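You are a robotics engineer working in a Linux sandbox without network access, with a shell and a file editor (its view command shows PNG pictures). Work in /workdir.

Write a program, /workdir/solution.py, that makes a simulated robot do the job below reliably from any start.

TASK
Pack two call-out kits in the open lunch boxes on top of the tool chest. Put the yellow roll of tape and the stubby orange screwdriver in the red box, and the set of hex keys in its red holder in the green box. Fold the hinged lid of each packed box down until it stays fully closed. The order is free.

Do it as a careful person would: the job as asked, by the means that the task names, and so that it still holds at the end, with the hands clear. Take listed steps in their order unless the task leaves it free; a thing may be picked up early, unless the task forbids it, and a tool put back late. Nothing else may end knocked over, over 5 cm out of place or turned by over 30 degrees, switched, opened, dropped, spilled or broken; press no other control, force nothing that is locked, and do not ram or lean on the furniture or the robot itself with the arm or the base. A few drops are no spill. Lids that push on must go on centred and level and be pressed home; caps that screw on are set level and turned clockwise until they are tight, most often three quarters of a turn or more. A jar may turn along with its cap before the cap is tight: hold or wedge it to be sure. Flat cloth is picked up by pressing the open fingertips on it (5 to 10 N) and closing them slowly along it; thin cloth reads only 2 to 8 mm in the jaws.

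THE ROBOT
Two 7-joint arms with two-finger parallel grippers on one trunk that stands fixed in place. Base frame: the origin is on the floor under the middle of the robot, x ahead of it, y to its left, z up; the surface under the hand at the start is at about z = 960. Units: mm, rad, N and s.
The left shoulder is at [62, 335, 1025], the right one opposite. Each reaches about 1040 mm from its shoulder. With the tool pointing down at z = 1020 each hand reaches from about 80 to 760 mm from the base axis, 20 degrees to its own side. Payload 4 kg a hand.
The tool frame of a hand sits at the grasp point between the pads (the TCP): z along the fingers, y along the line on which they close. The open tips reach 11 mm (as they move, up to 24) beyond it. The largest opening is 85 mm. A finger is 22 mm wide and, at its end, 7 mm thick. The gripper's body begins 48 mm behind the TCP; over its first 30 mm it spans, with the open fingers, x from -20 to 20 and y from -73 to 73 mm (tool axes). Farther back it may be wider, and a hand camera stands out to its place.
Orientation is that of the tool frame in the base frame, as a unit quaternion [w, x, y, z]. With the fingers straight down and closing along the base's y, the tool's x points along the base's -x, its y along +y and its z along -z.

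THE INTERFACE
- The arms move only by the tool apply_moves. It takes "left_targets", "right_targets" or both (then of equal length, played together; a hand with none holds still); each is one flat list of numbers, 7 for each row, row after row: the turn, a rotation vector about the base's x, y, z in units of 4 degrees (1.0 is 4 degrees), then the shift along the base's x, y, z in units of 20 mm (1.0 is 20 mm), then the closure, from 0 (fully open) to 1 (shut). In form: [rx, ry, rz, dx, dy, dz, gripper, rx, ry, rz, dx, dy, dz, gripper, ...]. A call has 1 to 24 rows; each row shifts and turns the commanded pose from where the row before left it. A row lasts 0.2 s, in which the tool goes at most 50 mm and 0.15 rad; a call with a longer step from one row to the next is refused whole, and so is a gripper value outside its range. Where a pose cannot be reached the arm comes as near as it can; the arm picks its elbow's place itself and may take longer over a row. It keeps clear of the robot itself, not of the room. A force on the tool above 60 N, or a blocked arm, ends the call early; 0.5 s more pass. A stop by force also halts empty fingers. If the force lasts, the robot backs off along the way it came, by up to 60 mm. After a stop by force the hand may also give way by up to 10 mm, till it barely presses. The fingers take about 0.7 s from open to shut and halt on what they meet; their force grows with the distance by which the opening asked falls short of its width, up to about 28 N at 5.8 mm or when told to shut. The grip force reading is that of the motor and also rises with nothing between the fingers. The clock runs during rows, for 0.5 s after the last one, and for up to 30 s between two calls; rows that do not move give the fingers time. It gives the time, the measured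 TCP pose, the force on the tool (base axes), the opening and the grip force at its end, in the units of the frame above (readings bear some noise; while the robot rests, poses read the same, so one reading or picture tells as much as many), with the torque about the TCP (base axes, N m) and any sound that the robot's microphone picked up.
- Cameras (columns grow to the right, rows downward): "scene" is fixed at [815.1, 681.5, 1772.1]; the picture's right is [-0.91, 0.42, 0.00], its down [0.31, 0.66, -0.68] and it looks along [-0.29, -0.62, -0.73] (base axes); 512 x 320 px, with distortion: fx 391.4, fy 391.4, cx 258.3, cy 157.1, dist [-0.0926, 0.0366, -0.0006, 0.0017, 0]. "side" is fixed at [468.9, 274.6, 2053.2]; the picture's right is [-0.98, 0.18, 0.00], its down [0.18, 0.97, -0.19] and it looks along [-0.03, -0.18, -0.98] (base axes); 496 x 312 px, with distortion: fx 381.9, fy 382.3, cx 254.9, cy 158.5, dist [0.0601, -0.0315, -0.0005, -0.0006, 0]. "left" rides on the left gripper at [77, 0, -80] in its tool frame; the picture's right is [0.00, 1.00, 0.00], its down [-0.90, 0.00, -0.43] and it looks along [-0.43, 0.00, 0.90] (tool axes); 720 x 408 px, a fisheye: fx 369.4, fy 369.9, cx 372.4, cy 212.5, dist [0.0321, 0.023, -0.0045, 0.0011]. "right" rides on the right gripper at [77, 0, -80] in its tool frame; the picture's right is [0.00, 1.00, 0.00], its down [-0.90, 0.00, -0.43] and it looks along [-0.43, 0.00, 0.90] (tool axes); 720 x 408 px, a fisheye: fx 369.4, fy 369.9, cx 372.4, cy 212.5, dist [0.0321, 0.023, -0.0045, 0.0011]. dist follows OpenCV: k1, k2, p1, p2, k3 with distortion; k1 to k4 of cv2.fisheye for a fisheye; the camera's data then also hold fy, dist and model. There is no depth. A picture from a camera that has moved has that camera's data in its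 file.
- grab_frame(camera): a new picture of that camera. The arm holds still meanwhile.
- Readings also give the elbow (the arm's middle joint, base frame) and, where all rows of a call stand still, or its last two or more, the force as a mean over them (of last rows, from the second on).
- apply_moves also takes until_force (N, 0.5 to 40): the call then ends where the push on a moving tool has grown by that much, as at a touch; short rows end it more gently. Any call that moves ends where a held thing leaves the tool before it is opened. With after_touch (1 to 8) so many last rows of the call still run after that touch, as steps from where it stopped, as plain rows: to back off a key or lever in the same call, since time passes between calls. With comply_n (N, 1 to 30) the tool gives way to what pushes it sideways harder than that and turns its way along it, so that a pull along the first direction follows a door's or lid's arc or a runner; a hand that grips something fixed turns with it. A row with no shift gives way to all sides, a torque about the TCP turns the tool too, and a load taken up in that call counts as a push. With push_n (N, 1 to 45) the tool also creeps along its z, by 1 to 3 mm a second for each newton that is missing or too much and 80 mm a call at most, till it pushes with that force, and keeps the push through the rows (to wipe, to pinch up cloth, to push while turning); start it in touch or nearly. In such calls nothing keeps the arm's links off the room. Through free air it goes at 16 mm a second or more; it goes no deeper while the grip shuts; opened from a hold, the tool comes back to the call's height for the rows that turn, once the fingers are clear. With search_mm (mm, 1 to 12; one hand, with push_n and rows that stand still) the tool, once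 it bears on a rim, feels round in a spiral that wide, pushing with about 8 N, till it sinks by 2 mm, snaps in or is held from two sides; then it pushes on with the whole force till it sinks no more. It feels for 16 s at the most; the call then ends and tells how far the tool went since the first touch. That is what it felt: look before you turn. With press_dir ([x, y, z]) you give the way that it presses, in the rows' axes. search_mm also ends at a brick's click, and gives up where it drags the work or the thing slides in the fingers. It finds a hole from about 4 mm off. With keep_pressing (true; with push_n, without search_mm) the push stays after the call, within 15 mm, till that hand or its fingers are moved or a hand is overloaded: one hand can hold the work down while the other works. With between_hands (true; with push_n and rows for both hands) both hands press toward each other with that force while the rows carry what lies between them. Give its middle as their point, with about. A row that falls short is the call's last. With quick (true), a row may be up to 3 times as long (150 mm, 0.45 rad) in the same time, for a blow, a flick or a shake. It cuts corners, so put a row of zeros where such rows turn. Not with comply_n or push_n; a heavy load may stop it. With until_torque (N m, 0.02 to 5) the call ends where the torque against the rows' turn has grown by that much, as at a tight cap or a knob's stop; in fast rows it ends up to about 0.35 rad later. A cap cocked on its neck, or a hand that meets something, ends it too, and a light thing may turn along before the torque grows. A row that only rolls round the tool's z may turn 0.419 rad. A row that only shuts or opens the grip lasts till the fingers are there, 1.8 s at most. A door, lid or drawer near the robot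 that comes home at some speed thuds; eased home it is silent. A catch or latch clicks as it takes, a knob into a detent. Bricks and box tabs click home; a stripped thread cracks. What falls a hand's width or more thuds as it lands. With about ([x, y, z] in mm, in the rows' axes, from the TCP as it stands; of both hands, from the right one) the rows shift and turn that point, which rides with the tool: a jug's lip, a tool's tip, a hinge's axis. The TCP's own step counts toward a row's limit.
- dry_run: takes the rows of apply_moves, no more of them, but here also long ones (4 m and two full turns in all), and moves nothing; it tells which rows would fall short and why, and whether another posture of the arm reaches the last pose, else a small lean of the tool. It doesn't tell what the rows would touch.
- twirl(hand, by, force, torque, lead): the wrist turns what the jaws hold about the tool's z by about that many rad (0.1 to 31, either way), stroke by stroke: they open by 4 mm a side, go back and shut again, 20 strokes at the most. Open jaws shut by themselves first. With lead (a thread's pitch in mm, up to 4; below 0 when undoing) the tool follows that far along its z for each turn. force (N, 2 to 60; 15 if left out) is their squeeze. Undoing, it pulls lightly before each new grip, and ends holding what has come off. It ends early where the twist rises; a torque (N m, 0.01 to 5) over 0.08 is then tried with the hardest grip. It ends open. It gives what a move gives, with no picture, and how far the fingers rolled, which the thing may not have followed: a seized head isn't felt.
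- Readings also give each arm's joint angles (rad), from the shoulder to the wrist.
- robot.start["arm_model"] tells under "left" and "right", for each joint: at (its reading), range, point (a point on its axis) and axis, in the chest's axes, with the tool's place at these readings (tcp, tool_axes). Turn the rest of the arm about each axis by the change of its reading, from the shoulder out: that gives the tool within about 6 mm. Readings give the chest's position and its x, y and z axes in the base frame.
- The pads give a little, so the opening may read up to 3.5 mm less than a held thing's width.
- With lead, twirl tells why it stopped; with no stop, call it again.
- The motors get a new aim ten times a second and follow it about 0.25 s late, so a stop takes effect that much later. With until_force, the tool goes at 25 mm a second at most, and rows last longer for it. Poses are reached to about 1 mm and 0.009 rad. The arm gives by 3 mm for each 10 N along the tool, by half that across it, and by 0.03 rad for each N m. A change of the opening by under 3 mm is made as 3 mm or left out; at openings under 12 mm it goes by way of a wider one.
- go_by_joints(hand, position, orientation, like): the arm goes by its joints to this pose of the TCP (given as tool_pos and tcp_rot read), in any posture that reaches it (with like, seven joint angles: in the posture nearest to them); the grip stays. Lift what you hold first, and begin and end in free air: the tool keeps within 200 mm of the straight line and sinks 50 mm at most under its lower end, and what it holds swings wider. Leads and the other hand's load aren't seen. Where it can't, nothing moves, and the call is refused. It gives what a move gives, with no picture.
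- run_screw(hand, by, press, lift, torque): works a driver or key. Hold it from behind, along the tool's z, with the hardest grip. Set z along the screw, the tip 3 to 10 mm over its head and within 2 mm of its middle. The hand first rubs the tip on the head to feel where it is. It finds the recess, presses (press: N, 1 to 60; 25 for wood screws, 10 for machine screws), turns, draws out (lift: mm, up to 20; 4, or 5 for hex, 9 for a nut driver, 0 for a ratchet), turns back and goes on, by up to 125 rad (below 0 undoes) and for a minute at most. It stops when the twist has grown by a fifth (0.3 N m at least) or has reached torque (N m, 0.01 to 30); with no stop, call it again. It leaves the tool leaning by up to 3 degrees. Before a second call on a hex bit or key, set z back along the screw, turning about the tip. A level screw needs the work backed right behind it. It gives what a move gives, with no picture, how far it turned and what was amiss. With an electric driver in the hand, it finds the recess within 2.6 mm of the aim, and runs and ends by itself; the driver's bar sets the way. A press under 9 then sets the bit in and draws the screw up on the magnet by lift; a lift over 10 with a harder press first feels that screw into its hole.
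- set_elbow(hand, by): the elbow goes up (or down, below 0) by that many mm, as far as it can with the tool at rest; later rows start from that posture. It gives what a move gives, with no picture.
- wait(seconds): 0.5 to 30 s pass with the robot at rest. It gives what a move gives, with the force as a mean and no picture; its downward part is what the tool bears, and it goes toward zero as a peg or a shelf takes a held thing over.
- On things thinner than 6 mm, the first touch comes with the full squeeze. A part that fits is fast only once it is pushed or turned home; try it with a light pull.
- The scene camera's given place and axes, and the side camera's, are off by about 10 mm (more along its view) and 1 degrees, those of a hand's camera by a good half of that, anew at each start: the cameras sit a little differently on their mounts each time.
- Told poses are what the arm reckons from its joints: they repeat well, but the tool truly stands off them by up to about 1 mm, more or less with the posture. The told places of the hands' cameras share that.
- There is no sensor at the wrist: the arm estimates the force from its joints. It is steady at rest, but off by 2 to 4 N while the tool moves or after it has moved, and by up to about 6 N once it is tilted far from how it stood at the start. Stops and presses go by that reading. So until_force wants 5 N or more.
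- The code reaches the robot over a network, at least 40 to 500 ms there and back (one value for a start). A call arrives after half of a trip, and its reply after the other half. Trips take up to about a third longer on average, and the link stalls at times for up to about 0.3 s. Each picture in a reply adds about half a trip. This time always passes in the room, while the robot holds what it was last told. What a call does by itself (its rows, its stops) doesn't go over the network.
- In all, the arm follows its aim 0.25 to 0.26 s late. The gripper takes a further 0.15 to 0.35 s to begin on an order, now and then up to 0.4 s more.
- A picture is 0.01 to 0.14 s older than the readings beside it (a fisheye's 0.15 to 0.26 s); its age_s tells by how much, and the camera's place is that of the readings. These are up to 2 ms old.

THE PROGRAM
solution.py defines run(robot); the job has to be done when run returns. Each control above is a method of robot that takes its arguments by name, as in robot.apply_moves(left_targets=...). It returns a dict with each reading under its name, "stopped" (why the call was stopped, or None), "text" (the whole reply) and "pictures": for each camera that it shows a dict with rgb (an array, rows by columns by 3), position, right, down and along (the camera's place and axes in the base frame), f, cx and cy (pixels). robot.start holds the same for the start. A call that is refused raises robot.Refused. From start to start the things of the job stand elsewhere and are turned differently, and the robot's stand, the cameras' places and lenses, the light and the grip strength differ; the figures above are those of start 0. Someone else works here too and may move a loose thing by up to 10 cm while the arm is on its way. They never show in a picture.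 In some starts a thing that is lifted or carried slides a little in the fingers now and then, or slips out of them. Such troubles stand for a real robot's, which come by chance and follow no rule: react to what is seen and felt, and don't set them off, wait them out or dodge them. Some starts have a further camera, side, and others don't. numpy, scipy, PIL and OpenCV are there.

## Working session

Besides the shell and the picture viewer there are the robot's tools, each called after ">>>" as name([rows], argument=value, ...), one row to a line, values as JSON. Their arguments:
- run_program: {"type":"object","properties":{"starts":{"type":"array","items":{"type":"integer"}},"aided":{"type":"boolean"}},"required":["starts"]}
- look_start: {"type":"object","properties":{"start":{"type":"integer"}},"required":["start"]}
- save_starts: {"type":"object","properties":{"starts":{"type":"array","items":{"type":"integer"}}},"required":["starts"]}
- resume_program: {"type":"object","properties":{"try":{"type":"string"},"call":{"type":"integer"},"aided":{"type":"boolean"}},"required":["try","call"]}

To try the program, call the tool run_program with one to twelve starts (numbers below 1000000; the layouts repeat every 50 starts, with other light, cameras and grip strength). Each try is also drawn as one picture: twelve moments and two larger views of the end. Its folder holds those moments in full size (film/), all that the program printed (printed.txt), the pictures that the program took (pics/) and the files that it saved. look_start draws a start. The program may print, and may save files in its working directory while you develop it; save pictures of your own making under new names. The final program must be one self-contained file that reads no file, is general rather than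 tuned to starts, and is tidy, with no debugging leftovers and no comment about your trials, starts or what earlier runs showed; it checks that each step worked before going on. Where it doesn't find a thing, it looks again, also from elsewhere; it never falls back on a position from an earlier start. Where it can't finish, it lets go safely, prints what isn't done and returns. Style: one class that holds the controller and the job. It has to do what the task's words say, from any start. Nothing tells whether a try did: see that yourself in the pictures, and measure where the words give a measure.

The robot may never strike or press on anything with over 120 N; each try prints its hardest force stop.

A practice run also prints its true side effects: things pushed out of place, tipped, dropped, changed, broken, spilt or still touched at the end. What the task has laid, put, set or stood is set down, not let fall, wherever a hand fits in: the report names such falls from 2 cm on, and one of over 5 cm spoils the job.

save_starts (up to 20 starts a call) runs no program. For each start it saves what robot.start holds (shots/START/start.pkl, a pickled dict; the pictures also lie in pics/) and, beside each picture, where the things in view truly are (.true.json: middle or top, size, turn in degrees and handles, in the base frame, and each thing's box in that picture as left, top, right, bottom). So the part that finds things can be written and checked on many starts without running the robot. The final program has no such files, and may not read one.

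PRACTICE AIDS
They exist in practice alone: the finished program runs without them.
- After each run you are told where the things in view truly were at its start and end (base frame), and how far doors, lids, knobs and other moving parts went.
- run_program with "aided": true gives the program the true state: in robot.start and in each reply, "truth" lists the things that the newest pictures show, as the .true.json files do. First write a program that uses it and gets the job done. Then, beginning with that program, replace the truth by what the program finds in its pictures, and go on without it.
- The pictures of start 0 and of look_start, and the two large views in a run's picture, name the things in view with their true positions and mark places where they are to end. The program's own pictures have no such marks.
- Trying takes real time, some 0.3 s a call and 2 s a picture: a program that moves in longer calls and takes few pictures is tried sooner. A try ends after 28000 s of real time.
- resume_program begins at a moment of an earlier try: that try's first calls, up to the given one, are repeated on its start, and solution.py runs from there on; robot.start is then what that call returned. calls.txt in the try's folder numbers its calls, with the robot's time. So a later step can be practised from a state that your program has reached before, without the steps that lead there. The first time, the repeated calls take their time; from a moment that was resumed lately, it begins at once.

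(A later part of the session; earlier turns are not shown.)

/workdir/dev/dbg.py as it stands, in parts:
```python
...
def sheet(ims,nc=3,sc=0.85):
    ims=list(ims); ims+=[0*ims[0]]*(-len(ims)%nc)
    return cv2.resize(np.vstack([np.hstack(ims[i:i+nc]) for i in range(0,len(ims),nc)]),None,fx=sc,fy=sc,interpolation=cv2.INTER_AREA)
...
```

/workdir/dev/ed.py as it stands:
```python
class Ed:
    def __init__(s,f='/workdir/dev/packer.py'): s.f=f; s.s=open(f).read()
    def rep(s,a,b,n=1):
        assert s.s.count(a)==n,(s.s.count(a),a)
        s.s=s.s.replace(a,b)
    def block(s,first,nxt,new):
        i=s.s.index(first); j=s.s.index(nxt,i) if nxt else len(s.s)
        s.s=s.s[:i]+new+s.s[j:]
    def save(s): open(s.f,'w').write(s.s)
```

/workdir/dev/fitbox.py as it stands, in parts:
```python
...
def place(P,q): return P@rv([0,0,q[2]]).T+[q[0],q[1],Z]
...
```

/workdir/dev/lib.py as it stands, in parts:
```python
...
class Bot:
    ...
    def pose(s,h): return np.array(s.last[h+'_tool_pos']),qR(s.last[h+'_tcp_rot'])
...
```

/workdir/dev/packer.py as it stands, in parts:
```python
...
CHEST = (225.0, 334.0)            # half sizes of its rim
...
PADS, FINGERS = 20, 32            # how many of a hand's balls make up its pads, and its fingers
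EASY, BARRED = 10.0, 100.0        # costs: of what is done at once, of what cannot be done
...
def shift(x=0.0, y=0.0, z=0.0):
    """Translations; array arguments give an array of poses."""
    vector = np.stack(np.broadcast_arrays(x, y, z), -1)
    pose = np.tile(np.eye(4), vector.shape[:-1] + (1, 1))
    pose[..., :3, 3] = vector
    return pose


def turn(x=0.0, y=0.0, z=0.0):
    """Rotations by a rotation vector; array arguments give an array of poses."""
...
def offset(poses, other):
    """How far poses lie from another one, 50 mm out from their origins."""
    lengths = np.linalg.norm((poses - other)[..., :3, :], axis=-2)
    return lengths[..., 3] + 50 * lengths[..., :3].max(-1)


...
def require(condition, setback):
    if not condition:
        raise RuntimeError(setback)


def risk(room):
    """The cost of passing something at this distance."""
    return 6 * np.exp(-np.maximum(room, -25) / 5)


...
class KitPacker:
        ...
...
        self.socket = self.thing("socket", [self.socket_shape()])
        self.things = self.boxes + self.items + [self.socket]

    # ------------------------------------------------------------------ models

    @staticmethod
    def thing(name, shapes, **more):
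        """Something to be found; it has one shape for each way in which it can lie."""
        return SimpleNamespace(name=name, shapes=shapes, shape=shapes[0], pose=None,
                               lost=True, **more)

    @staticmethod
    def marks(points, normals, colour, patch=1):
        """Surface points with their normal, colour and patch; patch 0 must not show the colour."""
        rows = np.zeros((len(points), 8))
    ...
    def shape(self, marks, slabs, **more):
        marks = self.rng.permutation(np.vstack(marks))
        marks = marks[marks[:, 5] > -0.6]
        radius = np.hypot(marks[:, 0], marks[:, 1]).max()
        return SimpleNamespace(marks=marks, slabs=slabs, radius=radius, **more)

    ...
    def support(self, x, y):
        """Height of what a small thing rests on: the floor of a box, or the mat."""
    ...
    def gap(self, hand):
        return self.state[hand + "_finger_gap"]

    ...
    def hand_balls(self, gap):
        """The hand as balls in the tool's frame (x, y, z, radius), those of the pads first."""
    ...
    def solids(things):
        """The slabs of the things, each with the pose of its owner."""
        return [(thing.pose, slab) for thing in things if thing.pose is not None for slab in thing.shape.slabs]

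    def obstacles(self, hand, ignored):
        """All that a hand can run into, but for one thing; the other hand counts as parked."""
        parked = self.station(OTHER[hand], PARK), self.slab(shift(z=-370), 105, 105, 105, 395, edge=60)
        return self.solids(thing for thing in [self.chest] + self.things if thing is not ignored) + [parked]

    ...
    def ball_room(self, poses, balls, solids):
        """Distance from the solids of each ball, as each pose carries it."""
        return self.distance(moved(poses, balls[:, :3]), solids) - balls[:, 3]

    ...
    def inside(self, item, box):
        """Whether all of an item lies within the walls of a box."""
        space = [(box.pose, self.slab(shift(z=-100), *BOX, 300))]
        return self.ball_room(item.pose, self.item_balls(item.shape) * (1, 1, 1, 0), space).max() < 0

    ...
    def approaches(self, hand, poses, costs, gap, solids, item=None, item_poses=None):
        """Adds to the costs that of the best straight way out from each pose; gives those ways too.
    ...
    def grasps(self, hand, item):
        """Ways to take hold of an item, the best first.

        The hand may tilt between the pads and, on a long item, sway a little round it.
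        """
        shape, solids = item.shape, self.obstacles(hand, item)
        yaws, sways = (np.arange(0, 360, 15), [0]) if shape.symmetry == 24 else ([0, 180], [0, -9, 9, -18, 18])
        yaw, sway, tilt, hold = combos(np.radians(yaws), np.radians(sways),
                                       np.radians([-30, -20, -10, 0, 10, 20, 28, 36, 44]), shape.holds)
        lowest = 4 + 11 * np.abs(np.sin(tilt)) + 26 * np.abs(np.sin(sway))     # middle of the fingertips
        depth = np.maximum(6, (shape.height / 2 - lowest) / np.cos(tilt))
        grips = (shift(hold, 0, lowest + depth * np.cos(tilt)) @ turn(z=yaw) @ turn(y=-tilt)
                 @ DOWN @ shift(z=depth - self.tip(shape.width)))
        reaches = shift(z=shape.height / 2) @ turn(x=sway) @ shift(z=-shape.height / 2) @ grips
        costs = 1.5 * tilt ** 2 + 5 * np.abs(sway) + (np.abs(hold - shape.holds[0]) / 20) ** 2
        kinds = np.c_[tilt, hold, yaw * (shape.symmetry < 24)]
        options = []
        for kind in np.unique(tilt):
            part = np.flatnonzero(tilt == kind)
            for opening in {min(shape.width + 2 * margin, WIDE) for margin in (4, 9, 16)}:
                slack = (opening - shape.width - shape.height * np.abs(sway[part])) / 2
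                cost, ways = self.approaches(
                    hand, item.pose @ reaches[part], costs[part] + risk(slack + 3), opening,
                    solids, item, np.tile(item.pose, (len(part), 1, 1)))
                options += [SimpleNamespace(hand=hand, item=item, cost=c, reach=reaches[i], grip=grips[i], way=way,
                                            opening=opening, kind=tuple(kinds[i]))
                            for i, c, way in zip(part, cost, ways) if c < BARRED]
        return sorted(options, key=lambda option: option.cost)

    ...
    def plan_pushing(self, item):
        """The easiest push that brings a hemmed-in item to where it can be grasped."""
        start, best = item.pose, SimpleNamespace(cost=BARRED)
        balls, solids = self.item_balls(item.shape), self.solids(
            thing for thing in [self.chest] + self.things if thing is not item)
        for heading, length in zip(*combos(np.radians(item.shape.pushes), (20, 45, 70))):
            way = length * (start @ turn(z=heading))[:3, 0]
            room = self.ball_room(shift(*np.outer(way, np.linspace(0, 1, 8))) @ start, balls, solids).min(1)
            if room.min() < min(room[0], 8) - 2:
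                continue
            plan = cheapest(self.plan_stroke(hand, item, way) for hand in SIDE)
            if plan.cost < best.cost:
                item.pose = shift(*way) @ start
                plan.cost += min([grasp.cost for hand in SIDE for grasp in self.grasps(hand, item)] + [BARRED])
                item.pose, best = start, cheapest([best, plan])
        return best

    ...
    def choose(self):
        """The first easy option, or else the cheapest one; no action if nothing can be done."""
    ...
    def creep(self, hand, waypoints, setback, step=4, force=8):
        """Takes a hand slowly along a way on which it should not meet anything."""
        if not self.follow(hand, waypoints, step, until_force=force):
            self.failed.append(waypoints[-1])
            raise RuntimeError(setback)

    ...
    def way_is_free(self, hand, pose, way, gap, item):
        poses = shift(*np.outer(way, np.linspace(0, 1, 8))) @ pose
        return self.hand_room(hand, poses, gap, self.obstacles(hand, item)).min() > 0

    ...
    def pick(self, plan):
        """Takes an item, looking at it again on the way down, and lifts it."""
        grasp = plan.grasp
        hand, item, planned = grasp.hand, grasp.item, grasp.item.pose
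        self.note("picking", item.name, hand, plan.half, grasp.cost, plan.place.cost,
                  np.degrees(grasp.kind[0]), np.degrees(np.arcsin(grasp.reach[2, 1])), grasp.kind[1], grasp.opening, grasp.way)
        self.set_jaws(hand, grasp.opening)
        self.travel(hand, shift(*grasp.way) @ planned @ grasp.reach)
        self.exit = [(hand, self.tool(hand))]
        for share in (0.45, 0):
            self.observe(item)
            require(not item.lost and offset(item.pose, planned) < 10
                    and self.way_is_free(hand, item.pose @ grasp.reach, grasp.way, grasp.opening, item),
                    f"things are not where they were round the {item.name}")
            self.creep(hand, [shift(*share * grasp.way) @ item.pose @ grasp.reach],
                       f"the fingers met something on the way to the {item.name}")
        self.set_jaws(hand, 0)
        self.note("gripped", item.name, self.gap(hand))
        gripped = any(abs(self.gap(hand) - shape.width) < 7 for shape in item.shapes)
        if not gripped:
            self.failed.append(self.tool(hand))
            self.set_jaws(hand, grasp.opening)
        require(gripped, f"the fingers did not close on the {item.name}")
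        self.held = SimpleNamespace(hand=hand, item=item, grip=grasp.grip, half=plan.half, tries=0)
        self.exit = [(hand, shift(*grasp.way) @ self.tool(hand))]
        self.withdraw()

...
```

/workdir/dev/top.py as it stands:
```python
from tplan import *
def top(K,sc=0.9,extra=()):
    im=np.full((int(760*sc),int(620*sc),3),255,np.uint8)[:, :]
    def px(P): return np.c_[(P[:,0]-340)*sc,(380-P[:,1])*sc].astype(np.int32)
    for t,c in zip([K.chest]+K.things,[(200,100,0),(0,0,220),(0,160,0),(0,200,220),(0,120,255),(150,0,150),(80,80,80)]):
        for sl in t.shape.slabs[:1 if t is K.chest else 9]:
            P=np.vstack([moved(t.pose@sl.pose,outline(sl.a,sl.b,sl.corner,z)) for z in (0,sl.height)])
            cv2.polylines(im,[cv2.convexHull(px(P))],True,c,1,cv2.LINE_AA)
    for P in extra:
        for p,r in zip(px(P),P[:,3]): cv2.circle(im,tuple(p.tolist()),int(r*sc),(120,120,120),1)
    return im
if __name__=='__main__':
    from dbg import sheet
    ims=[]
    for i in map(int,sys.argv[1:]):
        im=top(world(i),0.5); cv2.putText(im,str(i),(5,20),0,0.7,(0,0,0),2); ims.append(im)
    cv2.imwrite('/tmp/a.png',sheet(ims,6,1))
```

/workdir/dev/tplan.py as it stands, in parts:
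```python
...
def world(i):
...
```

View /workdir/runs/015_start104/film.png

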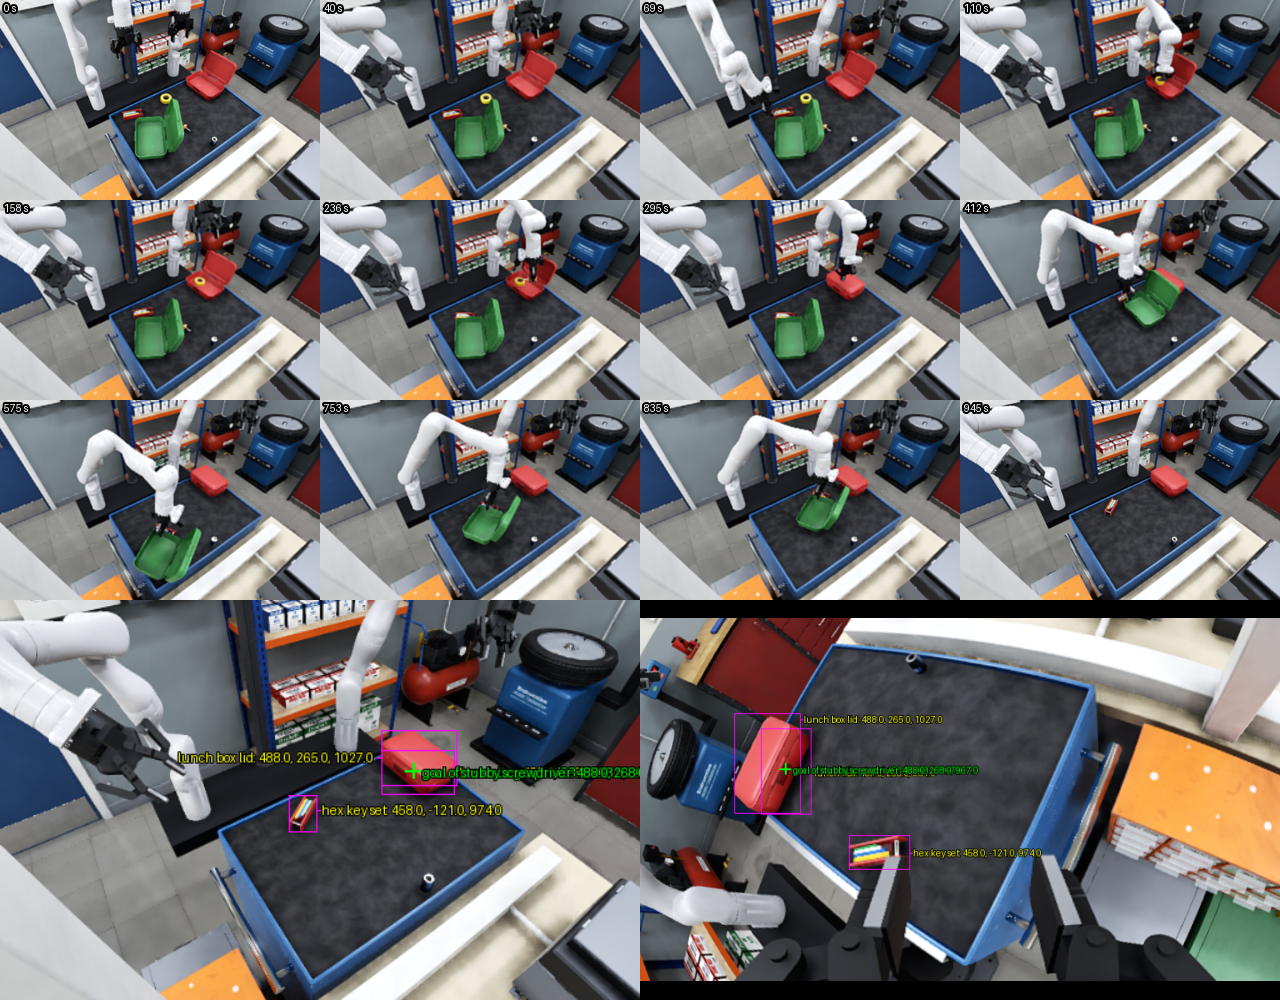

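```bash
cd /workdir/dev; python3 - <<'E'
from ed import *
e=Ed(); rep=e.rep
rep('''                cost, ways = self.approaches(
                    hand, item.pose @ reaches[part], costs[part] + risk(slack + 3), opening,
                    solids, item, np.tile(item.pose, (len(part), 1, 1)))
''','''                poses = item.pose @ reaches[part]
                cost = costs[part] + risk(slack + 3) + BARRED * self.pinches(poses, shape.width, opening, solids)
                cost, ways = self.approaches(hand, poses, cost, opening, solids, item,
                                             np.tile(item.pose, (len(part), 1, 1)))
''')
rep('''    @staticmethod
    def item_balls(shape):''','''    def pinches(self, poses, width, opening, solids):
        """Whether the fingers would meet one of the solids as they close on an item."""
        swept = np.vstack([self.hand_balls(gap)[:FINGERS] for gap in (width, (width + opening) / 2)])
        return self.ball_room(poses, swept, solids).min(-1) < 1

    @staticmethod
    def item_balls(shape):''')
rep("(20, 45, 70))):","(20, 45, 75, 120))):")
rep('''            require(not item.lost and offset(item.pose, planned) < 10
                    and self.way_is_free(hand, item.pose @ grasp.reach, grasp.way, grasp.opening, item),
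                    f"things are not where they were round the {item.name}")
            self.creep(hand, [shift(*share * grasp.way) @ item.pose @ grasp.reach],
                       f"the fingers met something on the way to the {item.name}")
''','''            require(not item.lost and item.shape is shape and offset(item.pose, planned) < 10,
                    f"the {item.name} is not where it was")
            goal = item.pose @ grasp.reach
            require(self.way_is_free(hand, goal, grasp.way, grasp.opening, item)
                    and not self.pinches(goal, shape.width, grasp.opening, self.obstacles(hand, item)),
                    f"something is in the way round the {item.name}")
            self.creep(hand, [shift(*share * grasp.way) @ goal], f"the fingers met something near the {item.name}")
''')
rep("hand, item, planned = grasp.hand, grasp.item, grasp.item.pose","hand, item, planned, shape = grasp.hand, grasp.item, grasp.item.pose, grasp.item.shape")
rep("any(abs(self.gap(hand) - shape.width) < 7 for shape in item.shapes)","any(abs(self.gap(hand) - way.width) < 7 for way in item.shapes)")
e.save()
E
cat > tmc.py <<'E'
from tplan import *
from top import top
from dbg import sheet
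rng=np.random.default_rng(int(sys.argv[1])); ims=[]; tally={}
for trial in range(int(sys.argv[2])):
    i=int(rng.integers(35)); K=world(i); k=int(rng.integers(3)); it=K.items[k]; it.shape=it.shapes[int(rng.integers(len(it.shapes)))]
    start=it.pose; sol=K.solids(t for t in [K.chest]+K.things if t is not it)
    while True:
        p=start[:2,3]+rng.uniform()*(it.box.pose[:2,3]-start[:2,3])+rng.normal(size=2)*50
        it.pose=shift(*p,K.support(*p))@turn(z=rng.uniform(0,6.3)); room=K.ball_room(it.pose,K.item_balls(it.shape),sol).min()
        if -0.5<room<12 and (np.abs((np.linalg.inv(K.chest.pose)@it.pose)[:2,3])<CHEST).all(): break
    it.dropped=True; own=K.inside(it,it.box); acts=[]; im=top(K,0.5); t0=time.time()
    for o in K.items:
        if o is not it: o.lost=True     # only this one is planned for
    K.boxes[it.box is K.boxes[0]].shut=True
    for step in range(4):
        act,p=K.choose()
        if not act: acts.append('NONE'); break
        if act==K.push: acts.append(f'push{p.cost:.0f}'); it.pose=shift(*p.way)@it.pose
        elif p.half is None: acts.append(f'aside{p.cost:.0f}'); it.pose=p.place.pose
        else: acts.append(f'pick{p.cost:.0f}'); break
    key=(own,it.name[:4],'NONE' if acts[-1]=='NONE' else 'push' if len(acts)>1 else 'ok'); tally[key]=tally.get(key,0)+1
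    if acts[-1]=='NONE' or len(acts)>1 or p.cost>EASY: print(trial,i,it.name[:4],'own' if own else '',acts,f'{time.time()-t0:.0f}s',flush=True)
    if acts[-1]=='NONE' and not own: cv2.putText(im,f'{trial} {it.name[:4]}',(5,20),0,0.7,(0,0,0),2); ims.append(im)
print(sorted(tally.items()))
if ims: cv2.imwrite(f'/tmp/mc{sys.argv[1]}.png',sheet(ims,6,1))
E
export OMP_NUM_THREADS=1; python3 tmc.py 1 50 > /tmp/o1 2>&1 & python3 tmc.py 2 50 > /tmp/o2 2>&1; wait; cat /tmp/o1 /tmp/o2
```

```text
0 16 scre  ['pick11'] 2s
1 3 tape  ['NONE'] 2s
9 34 scre  ['NONE'] 1s
10 23 scre  ['NONE'] 1s
14 5 tape  ['NONE'] 4s
15 9 tape  ['push9', 'pick1'] 4s
31 29 scre  ['NONE'] 1s
34 7 tape  ['NONE'] 3s
35 8 tape own ['pick12'] 1s
42 34 tape  ['push12', 'pick2'] 5s
44 23 hex   ['pick34'] 4s
45 19 hex   ['push11', 'pick2'] 5s
47 1 hex   ['push10', 'pick3'] 4s
48 30 scre  ['push6', 'pick1'] 5s
[((np.False_, 'hex ', 'ok'), 9), ((np.False_, 'hex ', 'push'), 2), ((np.False_, 'scre', 'NONE'), 3), ((np.False_, 'scre', 'ok'), 8), ((np.False_, 'scre', 'push'), 1), ((np.False_, 'tape', 'NONE'), 3), ((np.False_, 'tape', 'ok'), 9), ((np.False_, 'tape', 'push'), 2), ((np.True_, 'hex ', 'ok'), 4), ((np.True_, 'scre', 'ok'), 5), ((np.True_, 'tape', 'ok'), 4)]
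10 11 scre  ['NONE'] 1s
15 7 hex   ['push32', 'pick7'] 2s
20 2 scre  ['push7', 'pick2'] 3s
29 23 tape  ['NONE'] 3s
33 5 tape  ['NONE'] 3s
43 15 scre  ['pick15'] 1s
46 34 tape  ['NONE'] 4s
49 12 scre  ['push6', 'pick1'] 5s
[((np.False_, 'hex ', 'ok'), 12), ((np.False_, 'hex ', 'push'), 1), ((np.False_, 'scre', 'NONE'), 1), ((np.False_, 'scre', 'ok'), 7), ((np.False_, 'scre', 'push'), 2), ((np.False_, 'tape', 'NONE'), 3), ((np.False_, 'tape', 'ok'), 11), ((np.True_, 'hex ', 'ok'), 3), ((np.True_, 'scre', 'ok'), 6), ((np.True_, 'tape', 'ok'), 4)]
```

```bash
cd /workdir/dev; ls; wc -l packer.py; sed -n 1,420p packer.py
```

```text
__pycache__
boxfit.pkl
build.py
cal.py
colstat.py
crops.py
d2.py
d3.py
d4.py
dbg.py
ed.py
fitbox.py
items.py
lg.sh
lib.py
list.py
maps.py
mont.py
mounts.py
mp.py
ov.py
packer.py
packer_v0.py
packer_v1.py
pics.py
rp.py
snap
summ.py
t1.py
t2.py
t3.py
t4.py
t5.py
t6.py
tm.sh
tmargin.py
tmc.py
top.py
tperc.py
tplan.py
wrap.py
ws.py
1412 packer.py
"""Packs two call-out kits into the lunch boxes on the tool chest and shuts the lids.

Things are found by matching coloured 3D models to the hand cameras' pictures.
Grasps, places and paths are chosen by their clearance from all that was found.
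Lengths are in mm, angles in rad; a pose is a 4 x 4 matrix in the base frame.
"""
from types import SimpleNamespace

import cv2
import numpy as np
from scipy.ndimage import map_coordinates
from scipy.sparse.csgraph import dijkstra
from scipy.spatial.transform import Rotation

DEG = np.pi / 180
SIDE = {"left": 1, "right": -1}
OTHER = {"left": "right", "right": "left"}
RED, ORANGE, YELLOW, GREEN, BLUE, SHINY, STEEL, DULL = range(8)

MAT = 960.0                       # height of the chest's top
CHEST = (225.0, 334.0)            # half sizes of its rim
BOX = (105.0, 70.0, 26.5)         # half sizes and corner radius of a box's rim
BOX_RINGS = ((0.0, 9.8), (7.0, 5.5), (43.0, 0.0))                 # height, inset
LID_RINGS = ((0.0, 0.0), (22.3, 3.4), (26.3, 7.5), (29.4, 17.0))
BOX_FLOOR, LID_HEIGHT = 3.0, 29.4
HINGE = (71.8, 44.0)              # its y and z in the box's frame
LID_OPEN = 105 * DEG
LID_FALLS = 48 * DEG              # from here a lid goes on by its own weight

UPPER_ARM, FOREARM, HAND = 420.8, 314.3, 309.5
WIDE = 85.0                       # largest opening of the jaws
PADS, FINGERS = 20, 32            # how many of a hand's balls make up its pads, and its fingers
EASY, BARRED = 10.0, 100.0        # costs: of what is done at once, of what cannot be done
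MOST_STEPS = 36
HOVER = 70.0                      # height of the hand over a grasp or a place

# Tool poses of the left hand, mirrored for the right: x, y, z, heading, tilt, roll.
PARK = (530, 420, 1310, -52, 46, -32)
LOOKOUTS = ((590, 70, 1280, -20, 30, 65), (540, 130, 1340, -10, 30, 0),
            (610, 310, 1300, -15, 28, -55))
MORE_LOOKOUTS = ((680, 170, 1260, -15, 40, -100), (430, 170, 1280, -15, 15, 0),
                 (660, 230, 1260, 0, 35, 100))


def shift(x=0.0, y=0.0, z=0.0):
    """Translations; array arguments give an array of poses."""
    vector = np.stack(np.broadcast_arrays(x, y, z), -1)
    pose = np.tile(np.eye(4), vector.shape[:-1] + (1, 1))
    pose[..., :3, 3] = vector
    return pose


def turn(x=0.0, y=0.0, z=0.0):
    """Rotations by a rotation vector; array arguments give an array of poses."""
    vector = np.stack(np.broadcast_arrays(x, y, z), -1).astype(float)
    pose = np.tile(np.eye(4), vector.shape[:-1] + (1, 1))
    matrix = Rotation.from_rotvec(vector.reshape(-1, 3)).as_matrix()
    pose[..., :3, :3] = matrix.reshape(vector.shape[:-1] + (3, 3))
    return pose


def moved(pose, points):
    """The points (n x 3) as each of the poses carries them."""
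    return points @ pose[..., :3, :3].swapaxes(-1, -2) + pose[..., None, :3, 3]


def combos(*axes):
    """All combinations of the values, as one flat array for each axis."""
    return [axis.ravel() for axis in np.meshgrid(*axes, indexing="ij")]


def ramp(value, zero, one):
    return np.clip((value - zero) / (one - zero), 0, 1)


def outline(a, b, corner, z, inset=0.0, count=5):
    """Points round a rectangle with rounded corners, count on each corner."""
    angle = (np.linspace(0, 1, count) + np.arange(4)[:, None]).ravel() * np.pi / 2
    sx, sy = np.repeat([[1, -1, -1, 1], [1, 1, -1, -1]], count, axis=1)
    radius = corner - inset
    return np.c_[sx * (a - corner) + radius * np.cos(angle),
                 sy * (b - corner) + radius * np.sin(angle), np.full(4 * count, z)]


def around(a, b, corner, z, inset, spacing):
    """Evenly spaced points on such an outline."""
    corners = outline(a, b, max(corner, inset), z, inset)
    corners = np.vstack([corners, corners[:1]])
    run = np.r_[0, np.cumsum(np.linalg.norm(np.diff(corners, axis=0), axis=1))]
    stops = np.linspace(0, run[-1], int(run[-1] / spacing) + 1, endpoint=False)
    return np.stack([np.interp(stops, run, column) for column in corners.T], 1)


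def offset(poses, other):
    """How far poses lie from another one, 50 mm out from their origins."""
    lengths = np.linalg.norm((poses - other)[..., :3, :], axis=-2)
    return lengths[..., 3] + 50 * lengths[..., :3].max(-1)


def line(start, goal, step):
    """Poses on the straight way to a goal, at most a step (or a turn of like size) apart."""
    spin = Rotation.from_matrix(goal[:3, :3] @ start[:3, :3].T).as_rotvec()
    way = goal[:3, 3] - start[:3, 3]
    count = int(max(np.linalg.norm(way), 330 * np.linalg.norm(spin)) / step) + 1
    shares = np.arange(1, count + 1) / count
    poses = turn(*np.outer(spin, shares)) @ start
    poses[:, :3, 3] = start[:3, 3] + np.outer(shares, way)
    return poses


def require(condition, setback):
    if not condition:
        raise RuntimeError(setback)


def risk(room):
    """The cost of passing something at this distance."""
    return 6 * np.exp(-np.maximum(room, -25) / 5)


def cheapest(plans):
    return min(plans, key=lambda plan: plan.cost)


DOWN = turn(x=np.pi)


class KitPacker:
    """Finds the things on the chest, packs the boxes and shuts them."""

    def __init__(self, robot):
        self.robot = robot
        self.state = robot.start
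        self.rng = np.random.default_rng(0)
        self.jaws = {hand: WIDE for hand in SIDE}           # openings asked for
        self.held = None                                    # hand, item and grip while carrying
        self.mount = {hand: np.zeros(6) for hand in SIDE}   # camera corrections
        self.first_views = []
        self.exit = []                                      # hands and poses on the way back out
        self.failed = []                                    # poses that a hand did not get to
        self.missing = set()                                # names of the things being looked for
        self.clicks = self.surveys = 0
        body = np.array(robot.start["chest axes"]).T
        self.shoulder = {hand: body @ robot.start["arm_model"][hand]["point"][1]
                         + robot.start["chest position"] for hand in SIDE}
        self.chest = self.thing("tool chest", [self.chest_shape()])
        red = self.thing("red box", [self.box_shape(RED, LID_OPEN)], colour=RED, shut=False, clicked=False)
        green = self.thing("green box", [self.box_shape(GREEN, LID_OPEN)], colour=GREEN, shut=False, clicked=False)
        self.boxes = [red, green]
        self.items = [self.thing("tape", self.tape_shapes(), box=red, dropped=False),
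                      self.thing("screwdriver", self.driver_shapes(), box=red, dropped=False),
                      self.thing("hex key set", self.key_set_shapes(), box=green, dropped=False)]
        self.socket = self.thing("socket", [self.socket_shape()])
        self.things = self.boxes + self.items + [self.socket]

    # ------------------------------------------------------------------ models

    @staticmethod
    def thing(name, shapes, **more):
        """Something to be found; it has one shape for each way in which it can lie."""
        return SimpleNamespace(name=name, shapes=shapes, shape=shapes[0], pose=None,
                               lost=True, **more)

    @staticmethod
    def marks(points, normals, colour, patch=1):
        """Surface points with their normal, colour and patch; patch 0 must not show the colour."""
        rows = np.zeros((len(points), 8))
        rows[:, :3], rows[:, 3:6], rows[:, 6:] = points, normals, (colour, patch)
        return rows

    def ring(self, radius, z, slope, colour, patch=1, count=12):
        """Marks round the z axis; slope is the normal's angle from +z in degrees."""
        spokes = turn(z=np.arange(count) * 2 * np.pi / count)[:, :3, :3]
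        normal = (np.sin(slope * DEG), 0, np.cos(slope * DEG))
        return self.marks(spokes @ (radius, 0, z), spokes @ normal, colour, patch)

    def strip(self, x0, x1, y, z, normal, colour, patch=1, count=7):
        points = np.c_[np.linspace(x0, x1, count), np.full((count, 2), (y, z))]
        return self.marks(points, normal, colour, patch)

    @staticmethod
    def posed(marks, pose):
        return np.c_[moved(pose, marks[:, :3]), marks[:, 3:6] @ pose[:3, :3].T, marks[:, 6:]]

    @staticmethod
    def slab(pose, a, b, corner, height, wall=0.0, edge=0.0):
        """A solid with rounded corners that stands on its pose; with a wall, an open tube."""
        return SimpleNamespace(pose=pose, a=a, b=b, corner=corner, height=height,
                               wall=wall, edge=edge)

    def shape(self, marks, slabs, **more):
        marks = self.rng.permutation(np.vstack(marks))
        marks = marks[marks[:, 5] > -0.6]
        radius = np.hypot(marks[:, 0], marks[:, 1]).max()
        return SimpleNamespace(marks=marks, slabs=slabs, radius=radius, **more)

    def chest_shape(self):
        a, b = CHEST
        marks = []
        for quarter, (along, out) in enumerate([(a, b), (b, a)] * 2):
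            for y, z, colour in ((out, 12, BLUE), (out - 14, 0, DULL)):
                side = self.strip(20 - along, along - 20, y, z, (0, 0, 1), colour, count=20)
                marks.append(self.posed(side, turn(z=quarter * np.pi / 2)))
        rim = self.slab(shift(), a + 4, b + 4, 1, 12, wall=8)
        bench = self.slab(shift(a + 320), 300, 900, 1, 45)
        bench_things = self.slab(shift(a + 425), 300, 900, 1, 900)
        post = self.slab(shift(a + 25, -b - 125), 45, 45, 1, 900)
        cabinets = self.slab(shift(0, -b - 330), a, 300, 1, 50)
        return self.shape(marks, [rim, bench, bench_things, post, cabinets], symmetry=2)

    @staticmethod
    def lid_pose(angle):
        return shift(0, *HINGE) @ turn(x=-angle) @ shift(y=-HINGE[0])

    def lid_slabs(self, angle):
        """The lid and the catch on its front edge."""
        return [self.slab(self.lid_pose(angle), *BOX, LID_HEIGHT, edge=15),
                self.slab(self.lid_pose(angle) @ shift(0, -BOX[1], -20), 32, 4, 1, 32)]

    def box_shape(self, colour, angle):
        x, y = combos(np.linspace(-84, 84, 19), np.linspace(-50, 50, 12))
        lid = [around(*BOX, z, inset, 9) for z, inset in ((1, 1), (12, 3), (23, 5), (28, 14))]
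        lid.append(np.c_[x, y, np.full(len(x), 29)])
        base = [around(*BOX, z, inset, 9) for z, inset in ((7, 6), (19, 4), (31, 3), (42, 1))]
        points = np.vstack(base + [moved(self.lid_pose(angle), np.vstack(lid))])
        walls = self.slab(shift(), *BOX, BOX_RINGS[-1][0], wall=4)
        foot = self.slab(shift(), *BOX, 12, wall=10)
        return self.shape([self.marks(points, (0, 0, 1), colour)],
                          [walls, foot] + self.lid_slabs(angle), symmetry=1, angle=angle)

    def tape_shapes(self):
        marks = [self.ring(22, 19, 0, YELLOW), self.ring(29, 19, 0, YELLOW, count=16),
                 self.ring(31, 5, 90, YELLOW), self.ring(31, 13, 90, YELLOW),
                 self.ring(4, 19, 0, YELLOW, 0, 4), self.ring(12, 19, 0, YELLOW, 0)]
        return [self.shape(marks, [self.slab(shift(), 31, 31, 31, 19)],
                           symmetry=24, least=0.58, width=62, height=19, holds=(0,), pushes=range(0, 360, 45))]

    def driver_shapes(self):
        profile = ((-47, 5, 170, ORANGE), (-45.5, 11, 140, ORANGE), (-42, 15.5, 110, ORANGE),
                   (-35, 17, 90, DULL), (-25, 17, 90, DULL), (-14, 15, 80, DULL),
                   (-5, 12.5, 90, ORANGE, 2), (2, 13.5, 90, ORANGE, 2), (5, 8, 10, ORANGE, 2))
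        lying = shift(z=16.5) @ turn(y=np.pi / 2)
        marks = [self.posed(self.ring(radius, x, *look), lying) for x, radius, *look in profile]
        marks.append(self.strip(10, 30, 0, 17, (0, 0, 1), STEEL))
        marks += [self.strip(16, 44, y, 17, (0, 0, 1), STEEL, 0, 4) for y in (-9, 9)]
        slabs = [self.slab(shift(-21), 27, 18, 8, 33, edge=14),
                 self.slab(shift(26, 0, 13), 22, 3.5, 3, 7)]
        return [self.shape(marks, slabs, symmetry=1, least=0.58, width=36, height=33, holds=(-25, -29, -21),
                           pushes=(0, 90, -90))]

    def key_set_shapes(self):
        """The set with its keys on top, upside down, and on its side."""
        up, shapes = (0, 0, 1), []
        for face, width, height in (("keys", 36, 28), ("back", 36, 28), ("side", 28, 36)):
            if face == "keys":
                marks = [self.strip(-43, 31, -7.5, 26, up, YELLOW), self.strip(-43, 21, 0, 26, up, BLUE)]
            else:
                marks = [self.strip(-25, 25, y, height, up, RED, 2) for y in (-6, 6)]
                marks += [self.strip(x, x, y, height, up, RED, 0, 2) for x in (-60, 60) for y in (-8, 8)]
            for side in (-1, 1):
                edge = side * width / 2
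                marks.append(self.strip(-51, 51, edge - 2 * side, height - 0.5, up, RED, count=11))
                marks += [self.strip(-50, 50, edge, z, (0, side, 0), RED) for z in (2, 2 if face == "side" else 16)]
                if face != "keys":
                    marks += [self.strip(-45, 45, edge + 6 * side, z, (0, lean * side, 0.45), RED, 0)
                              for z, lean in ((0, 0.9), (height, -0.9))]
            shapes.append(self.shape(marks, [self.slab(shift(), 52.5, width / 2, 1, height)],
                                     symmetry=1, least=0.45 if face == "keys" else 0.7, width=width, height=height,
                                     holds=(0, -16, 16, -32, 32), pushes=(0, 90, 180, -90)))
        return shapes

    def socket_shape(self):
        marks = [self.ring(10, 40, 0, SHINY), self.ring(18, 40, 0, SHINY, 0),
                 self.ring(13.5, 22, 90, DULL), self.ring(2, 40, 0, DULL, count=4)]
        marks[0][:, 7] = 1 + np.arange(12) // 4
        return self.shape(marks, [self.slab(shift(), 15, 15, 15, 41)], symmetry=24, least=0.53)

    # ------------------------------------------------------------------ pictures

    def view(self, hand, picture):
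        """A picture with its colour maps and the robot's own parts that may hide things."""
        rgb = cv2.GaussianBlur(picture["rgb"].astype(np.float32), (0, 0), 0.6)
        hue, sat, value = cv2.split(cv2.cvtColor(rgb, cv2.COLOR_RGB2HSV))
        greys = value[(sat < 0.35) & (value > 25)]
        level = np.clip(np.percentile(greys, 20), 45, 85) if greys.size else 60
        vivid = ramp(sat, 0.16, 0.28) * ramp(sat * value, 22, 45)
        bands = ((0, 14), (33, 16), (58, 15), (120, 36), (212, 24))
        maps = [vivid * ramp(np.abs((hue - middle + 180) % 360 - 180), half + 4, half - 4)
                for middle, half in bands]
        per_mm = picture["f"] / (picture["position"][2] - MAT)
        disc = cv2.getStructuringElement(cv2.MORPH_ELLIPSE, (int(7 * per_mm) * 2 + 1,) * 2)
        bright = ramp(cv2.morphologyEx(value, cv2.MORPH_TOPHAT, disc), 15, 45) * ramp(sat, 0.45, 0.3)
        pale = ramp(cv2.morphologyEx(sat * value, cv2.MORPH_BLACKHAT, disc), 15, 45)
        maps += [bright, np.maximum(bright, pale)]
        maps.append(ramp(value / level, 2.6, 1.9) * ramp(sat * value, 65, 35))
        red, green, blue = cv2.split(rgb)
        redness, greenness = red - np.maximum(green, blue), green - np.maximum(red, blue)
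        is_red = (redness > 0.22 * value + 6) & (np.abs(green - blue) < 0.45 * redness)
        camera = np.eye(4)
        camera[:3] = np.c_[picture["right"], picture["down"], picture["along"], picture["position"]]
        return SimpleNamespace(
            hand=hand, picture=picture, camera=camera, size=value.shape,
            maps={blur: np.stack([cv2.GaussianBlur(np.uint8(255 * m), (0, 0), mm * per_mm)
                                  for m in maps]) for blur, mm in (("coarse", 5), ("fine", 1.2))},
            tint={RED: (redness, is_red), GREEN: (greenness, greenness > 0.08 * value + 5)},
            robot=np.vstack([self.arm_now(arm) for arm in SIDE]))

    def camera(self, view):
        mount = self.mount[view.hand]
        return view.camera @ shift(*mount[:3]) @ turn(*mount[3:] / 1000)

    def project(self, view, points):
        """Pixels of the points in a fisheye picture, and their distances."""
        camera, lens = self.camera(view), view.picture
        x, y, z = np.moveaxis((points - camera[:3, 3]) @ camera[:3, :3], -1, 0)
        off_axis = np.sqrt(x * x + y * y) + 1e-9
        angle = np.minimum(np.arctan2(off_axis, z), 1.6)
        scale = angle * np.polyval([*lens["dist"][::-1], 1], angle * angle) / off_axis
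        pixels = np.stack([lens["f"] * x * scale + lens["cx"], lens["fy"] * y * scale + lens["cy"]], -1)
        return pixels, np.sqrt(off_axis * off_axis + z * z)

    def cover(self, view, thing):
        """Distances, at a quarter of the picture's size, of all that can hide the thing."""
        balls = [view.robot]
        for other in self.things:
            if other is not thing and other.pose is not None:
                points = moved(other.pose, other.shape.marks[:, :3])
                balls.append(np.c_[points, np.full(len(points), 6.0)])
        balls = np.vstack(balls)
        pixels, distance = self.project(view, balls[:, :3])
        radius = view.picture["f"] * balls[:, 3] / distance
        height, width = view.size
        near = (np.abs(pixels - (width / 2, height / 2)) < (width / 2, height / 2) + radius[:, None]).all(1)
        near &= distance > 2 * balls[:, 3]
        depth = np.full((height // 4 + 1, width // 4 + 1), np.inf, np.float32)
        for i in np.flatnonzero(near)[np.argsort(-distance[near])]:
            cv2.circle(depth, (int(pixels[i, 0] * 4), int(pixels[i, 1] * 4)), int(radius[i] * 4),
                       float(distance[i]), -1, shift=4)
        return depth

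    @staticmethod
    def in_sight(view, cover, pixels, distance):
        """Which points the view shows, and their nearest rows and columns."""
        height, width = view.size
        column = np.clip(pixels[..., 0] + 0.5, 0, width - 1).astype(int)
        row = np.clip(pixels[..., 1] + 0.5, 0, height - 1).astype(int)
        framed = (column > 0) & (column < width - 1) & (row > 0) & (row < height - 1)
        return framed & (distance < cover[row // 4, column // 4] + 8), row, column

    def agreement(self, marks, poses, sights, blur):
        """How well all patches match at each pose (0 to 1), and the share that the best view shows."""
        points = moved(poses, marks[:, :3])
        normals = marks[:, 3:6] @ poses[:, :3, :3].swapaxes(1, 2)
        colour, wanted = marks[:, 6].astype(int), marks[:, 7] > 0
        kind = 4 * colour + marks[:, 7]
        groups = (kind[:, None] == np.unique(kind)).astype(float)
        hits = looks = shown = 0
        for view, cover in sights:
            pixels, distance = self.project(view, points)
            visible, row, column = self.in_sight(view, cover, pixels, distance)
            towards = self.camera(view)[:3, 3] - points
            facing = ramp(np.einsum("mnk,mnk->mn", towards, normals) / distance, 0.1, 0.4)
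            weight = visible * facing * (400 / distance) ** 2
            found = view.maps[blur][colour, row, column] / 255
            hits = hits + (weight * np.where(wanted, found, 1 - found)) @ groups
            looks = looks + weight @ groups
            clear = visible * facing * ramp(distance, 680, 520)
            shown = np.maximum(shown, clear.sum(1) / (facing.sum(1) + 1e-6))
        doubt = 0.05 * groups.sum(0)
        share = (hits + 0.2 * doubt) / (looks + doubt)
        return np.exp(np.log(share + 0.02).mean(1)), shown

    def rough_scores(self, marks, poses, sights):
        score, shown = np.hstack([self.agreement(marks, part, sights, "coarse")
                                  for part in np.array_split(poses, len(poses) // 300 + 1)])
        return score * ramp(shown, -0.7, 0.8)

    def polish(self, shape, pose, sights, steps=(4, 2, 1, 0.5)):
        """Climbs to the best match near a pose; gives the pose, its score and the share shown."""
        x, y, spin = combos((0, -1, 1), (0, -1, 1), (0, -1, 1) if shape.symmetry < 24 else (0,))
        for step in steps:
            for _ in range(6):
                poses = pose @ shift(step * x, step * y) @ turn(z=step * spin / shape.radius)
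                score, shown = self.agreement(shape.marks[:150], poses, sights,
                                              "coarse" if step > 3 else "fine")
                best = score.argmax()
                pose = poses[best]
                if best == 0:
                    break
        return pose, score[best], shown[best]

    def support(self, x, y):
        """Height of what a small thing rests on: the floor of a box, or the mat."""
        z = np.full(np.shape(x), MAT)
        for box in self.boxes:
            if box.pose is not None:
                local = moved(np.linalg.inv(box.pose), np.stack([x, y, z], -1).reshape(-1, 3))
                z = z + BOX_FLOOR * (np.abs(local[:, :2]) < BOX[:2]).all(1).reshape(z.shape)
        return z

    def candidates(self, shape, sights, spots, keep, count):
        """The best distinct matches of a shape near the spots: pose, score, share shown."""
        marks = shape.marks[:120]
        spun = np.vstack([self.posed(part, turn(z=2.4 * i))
                          for i, part in enumerate(np.array_split(np.vstack([marks, marks]), 30))])
        rough = self.rough_scores(spun, spots, sights)
        yaws = turn(z=np.arange(24 // shape.symmetry) * np.pi / 12)
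        poses = (spots[np.argsort(-rough)[:keep], None] @ yaws).reshape(-1, 4, 4)
        score = self.rough_scores(marks, poses, sights)
        found = []
        for _ in range(count):
            first = poses[score.argmax()]
            match = self.polish(shape, first, sights, (8, 4, 2, 1, 0.5))
            if all(self.apart(match[0], other[0], shape) > 0.2 * shape.radius for other in found):
                found.append(match)
            for pose in (first, match[0]):
                score[self.apart(poses, pose, shape) < 0.5 * shape.radius] = 0
        return sorted(found, key=lambda match: -match[1])

    @staticmethod
```

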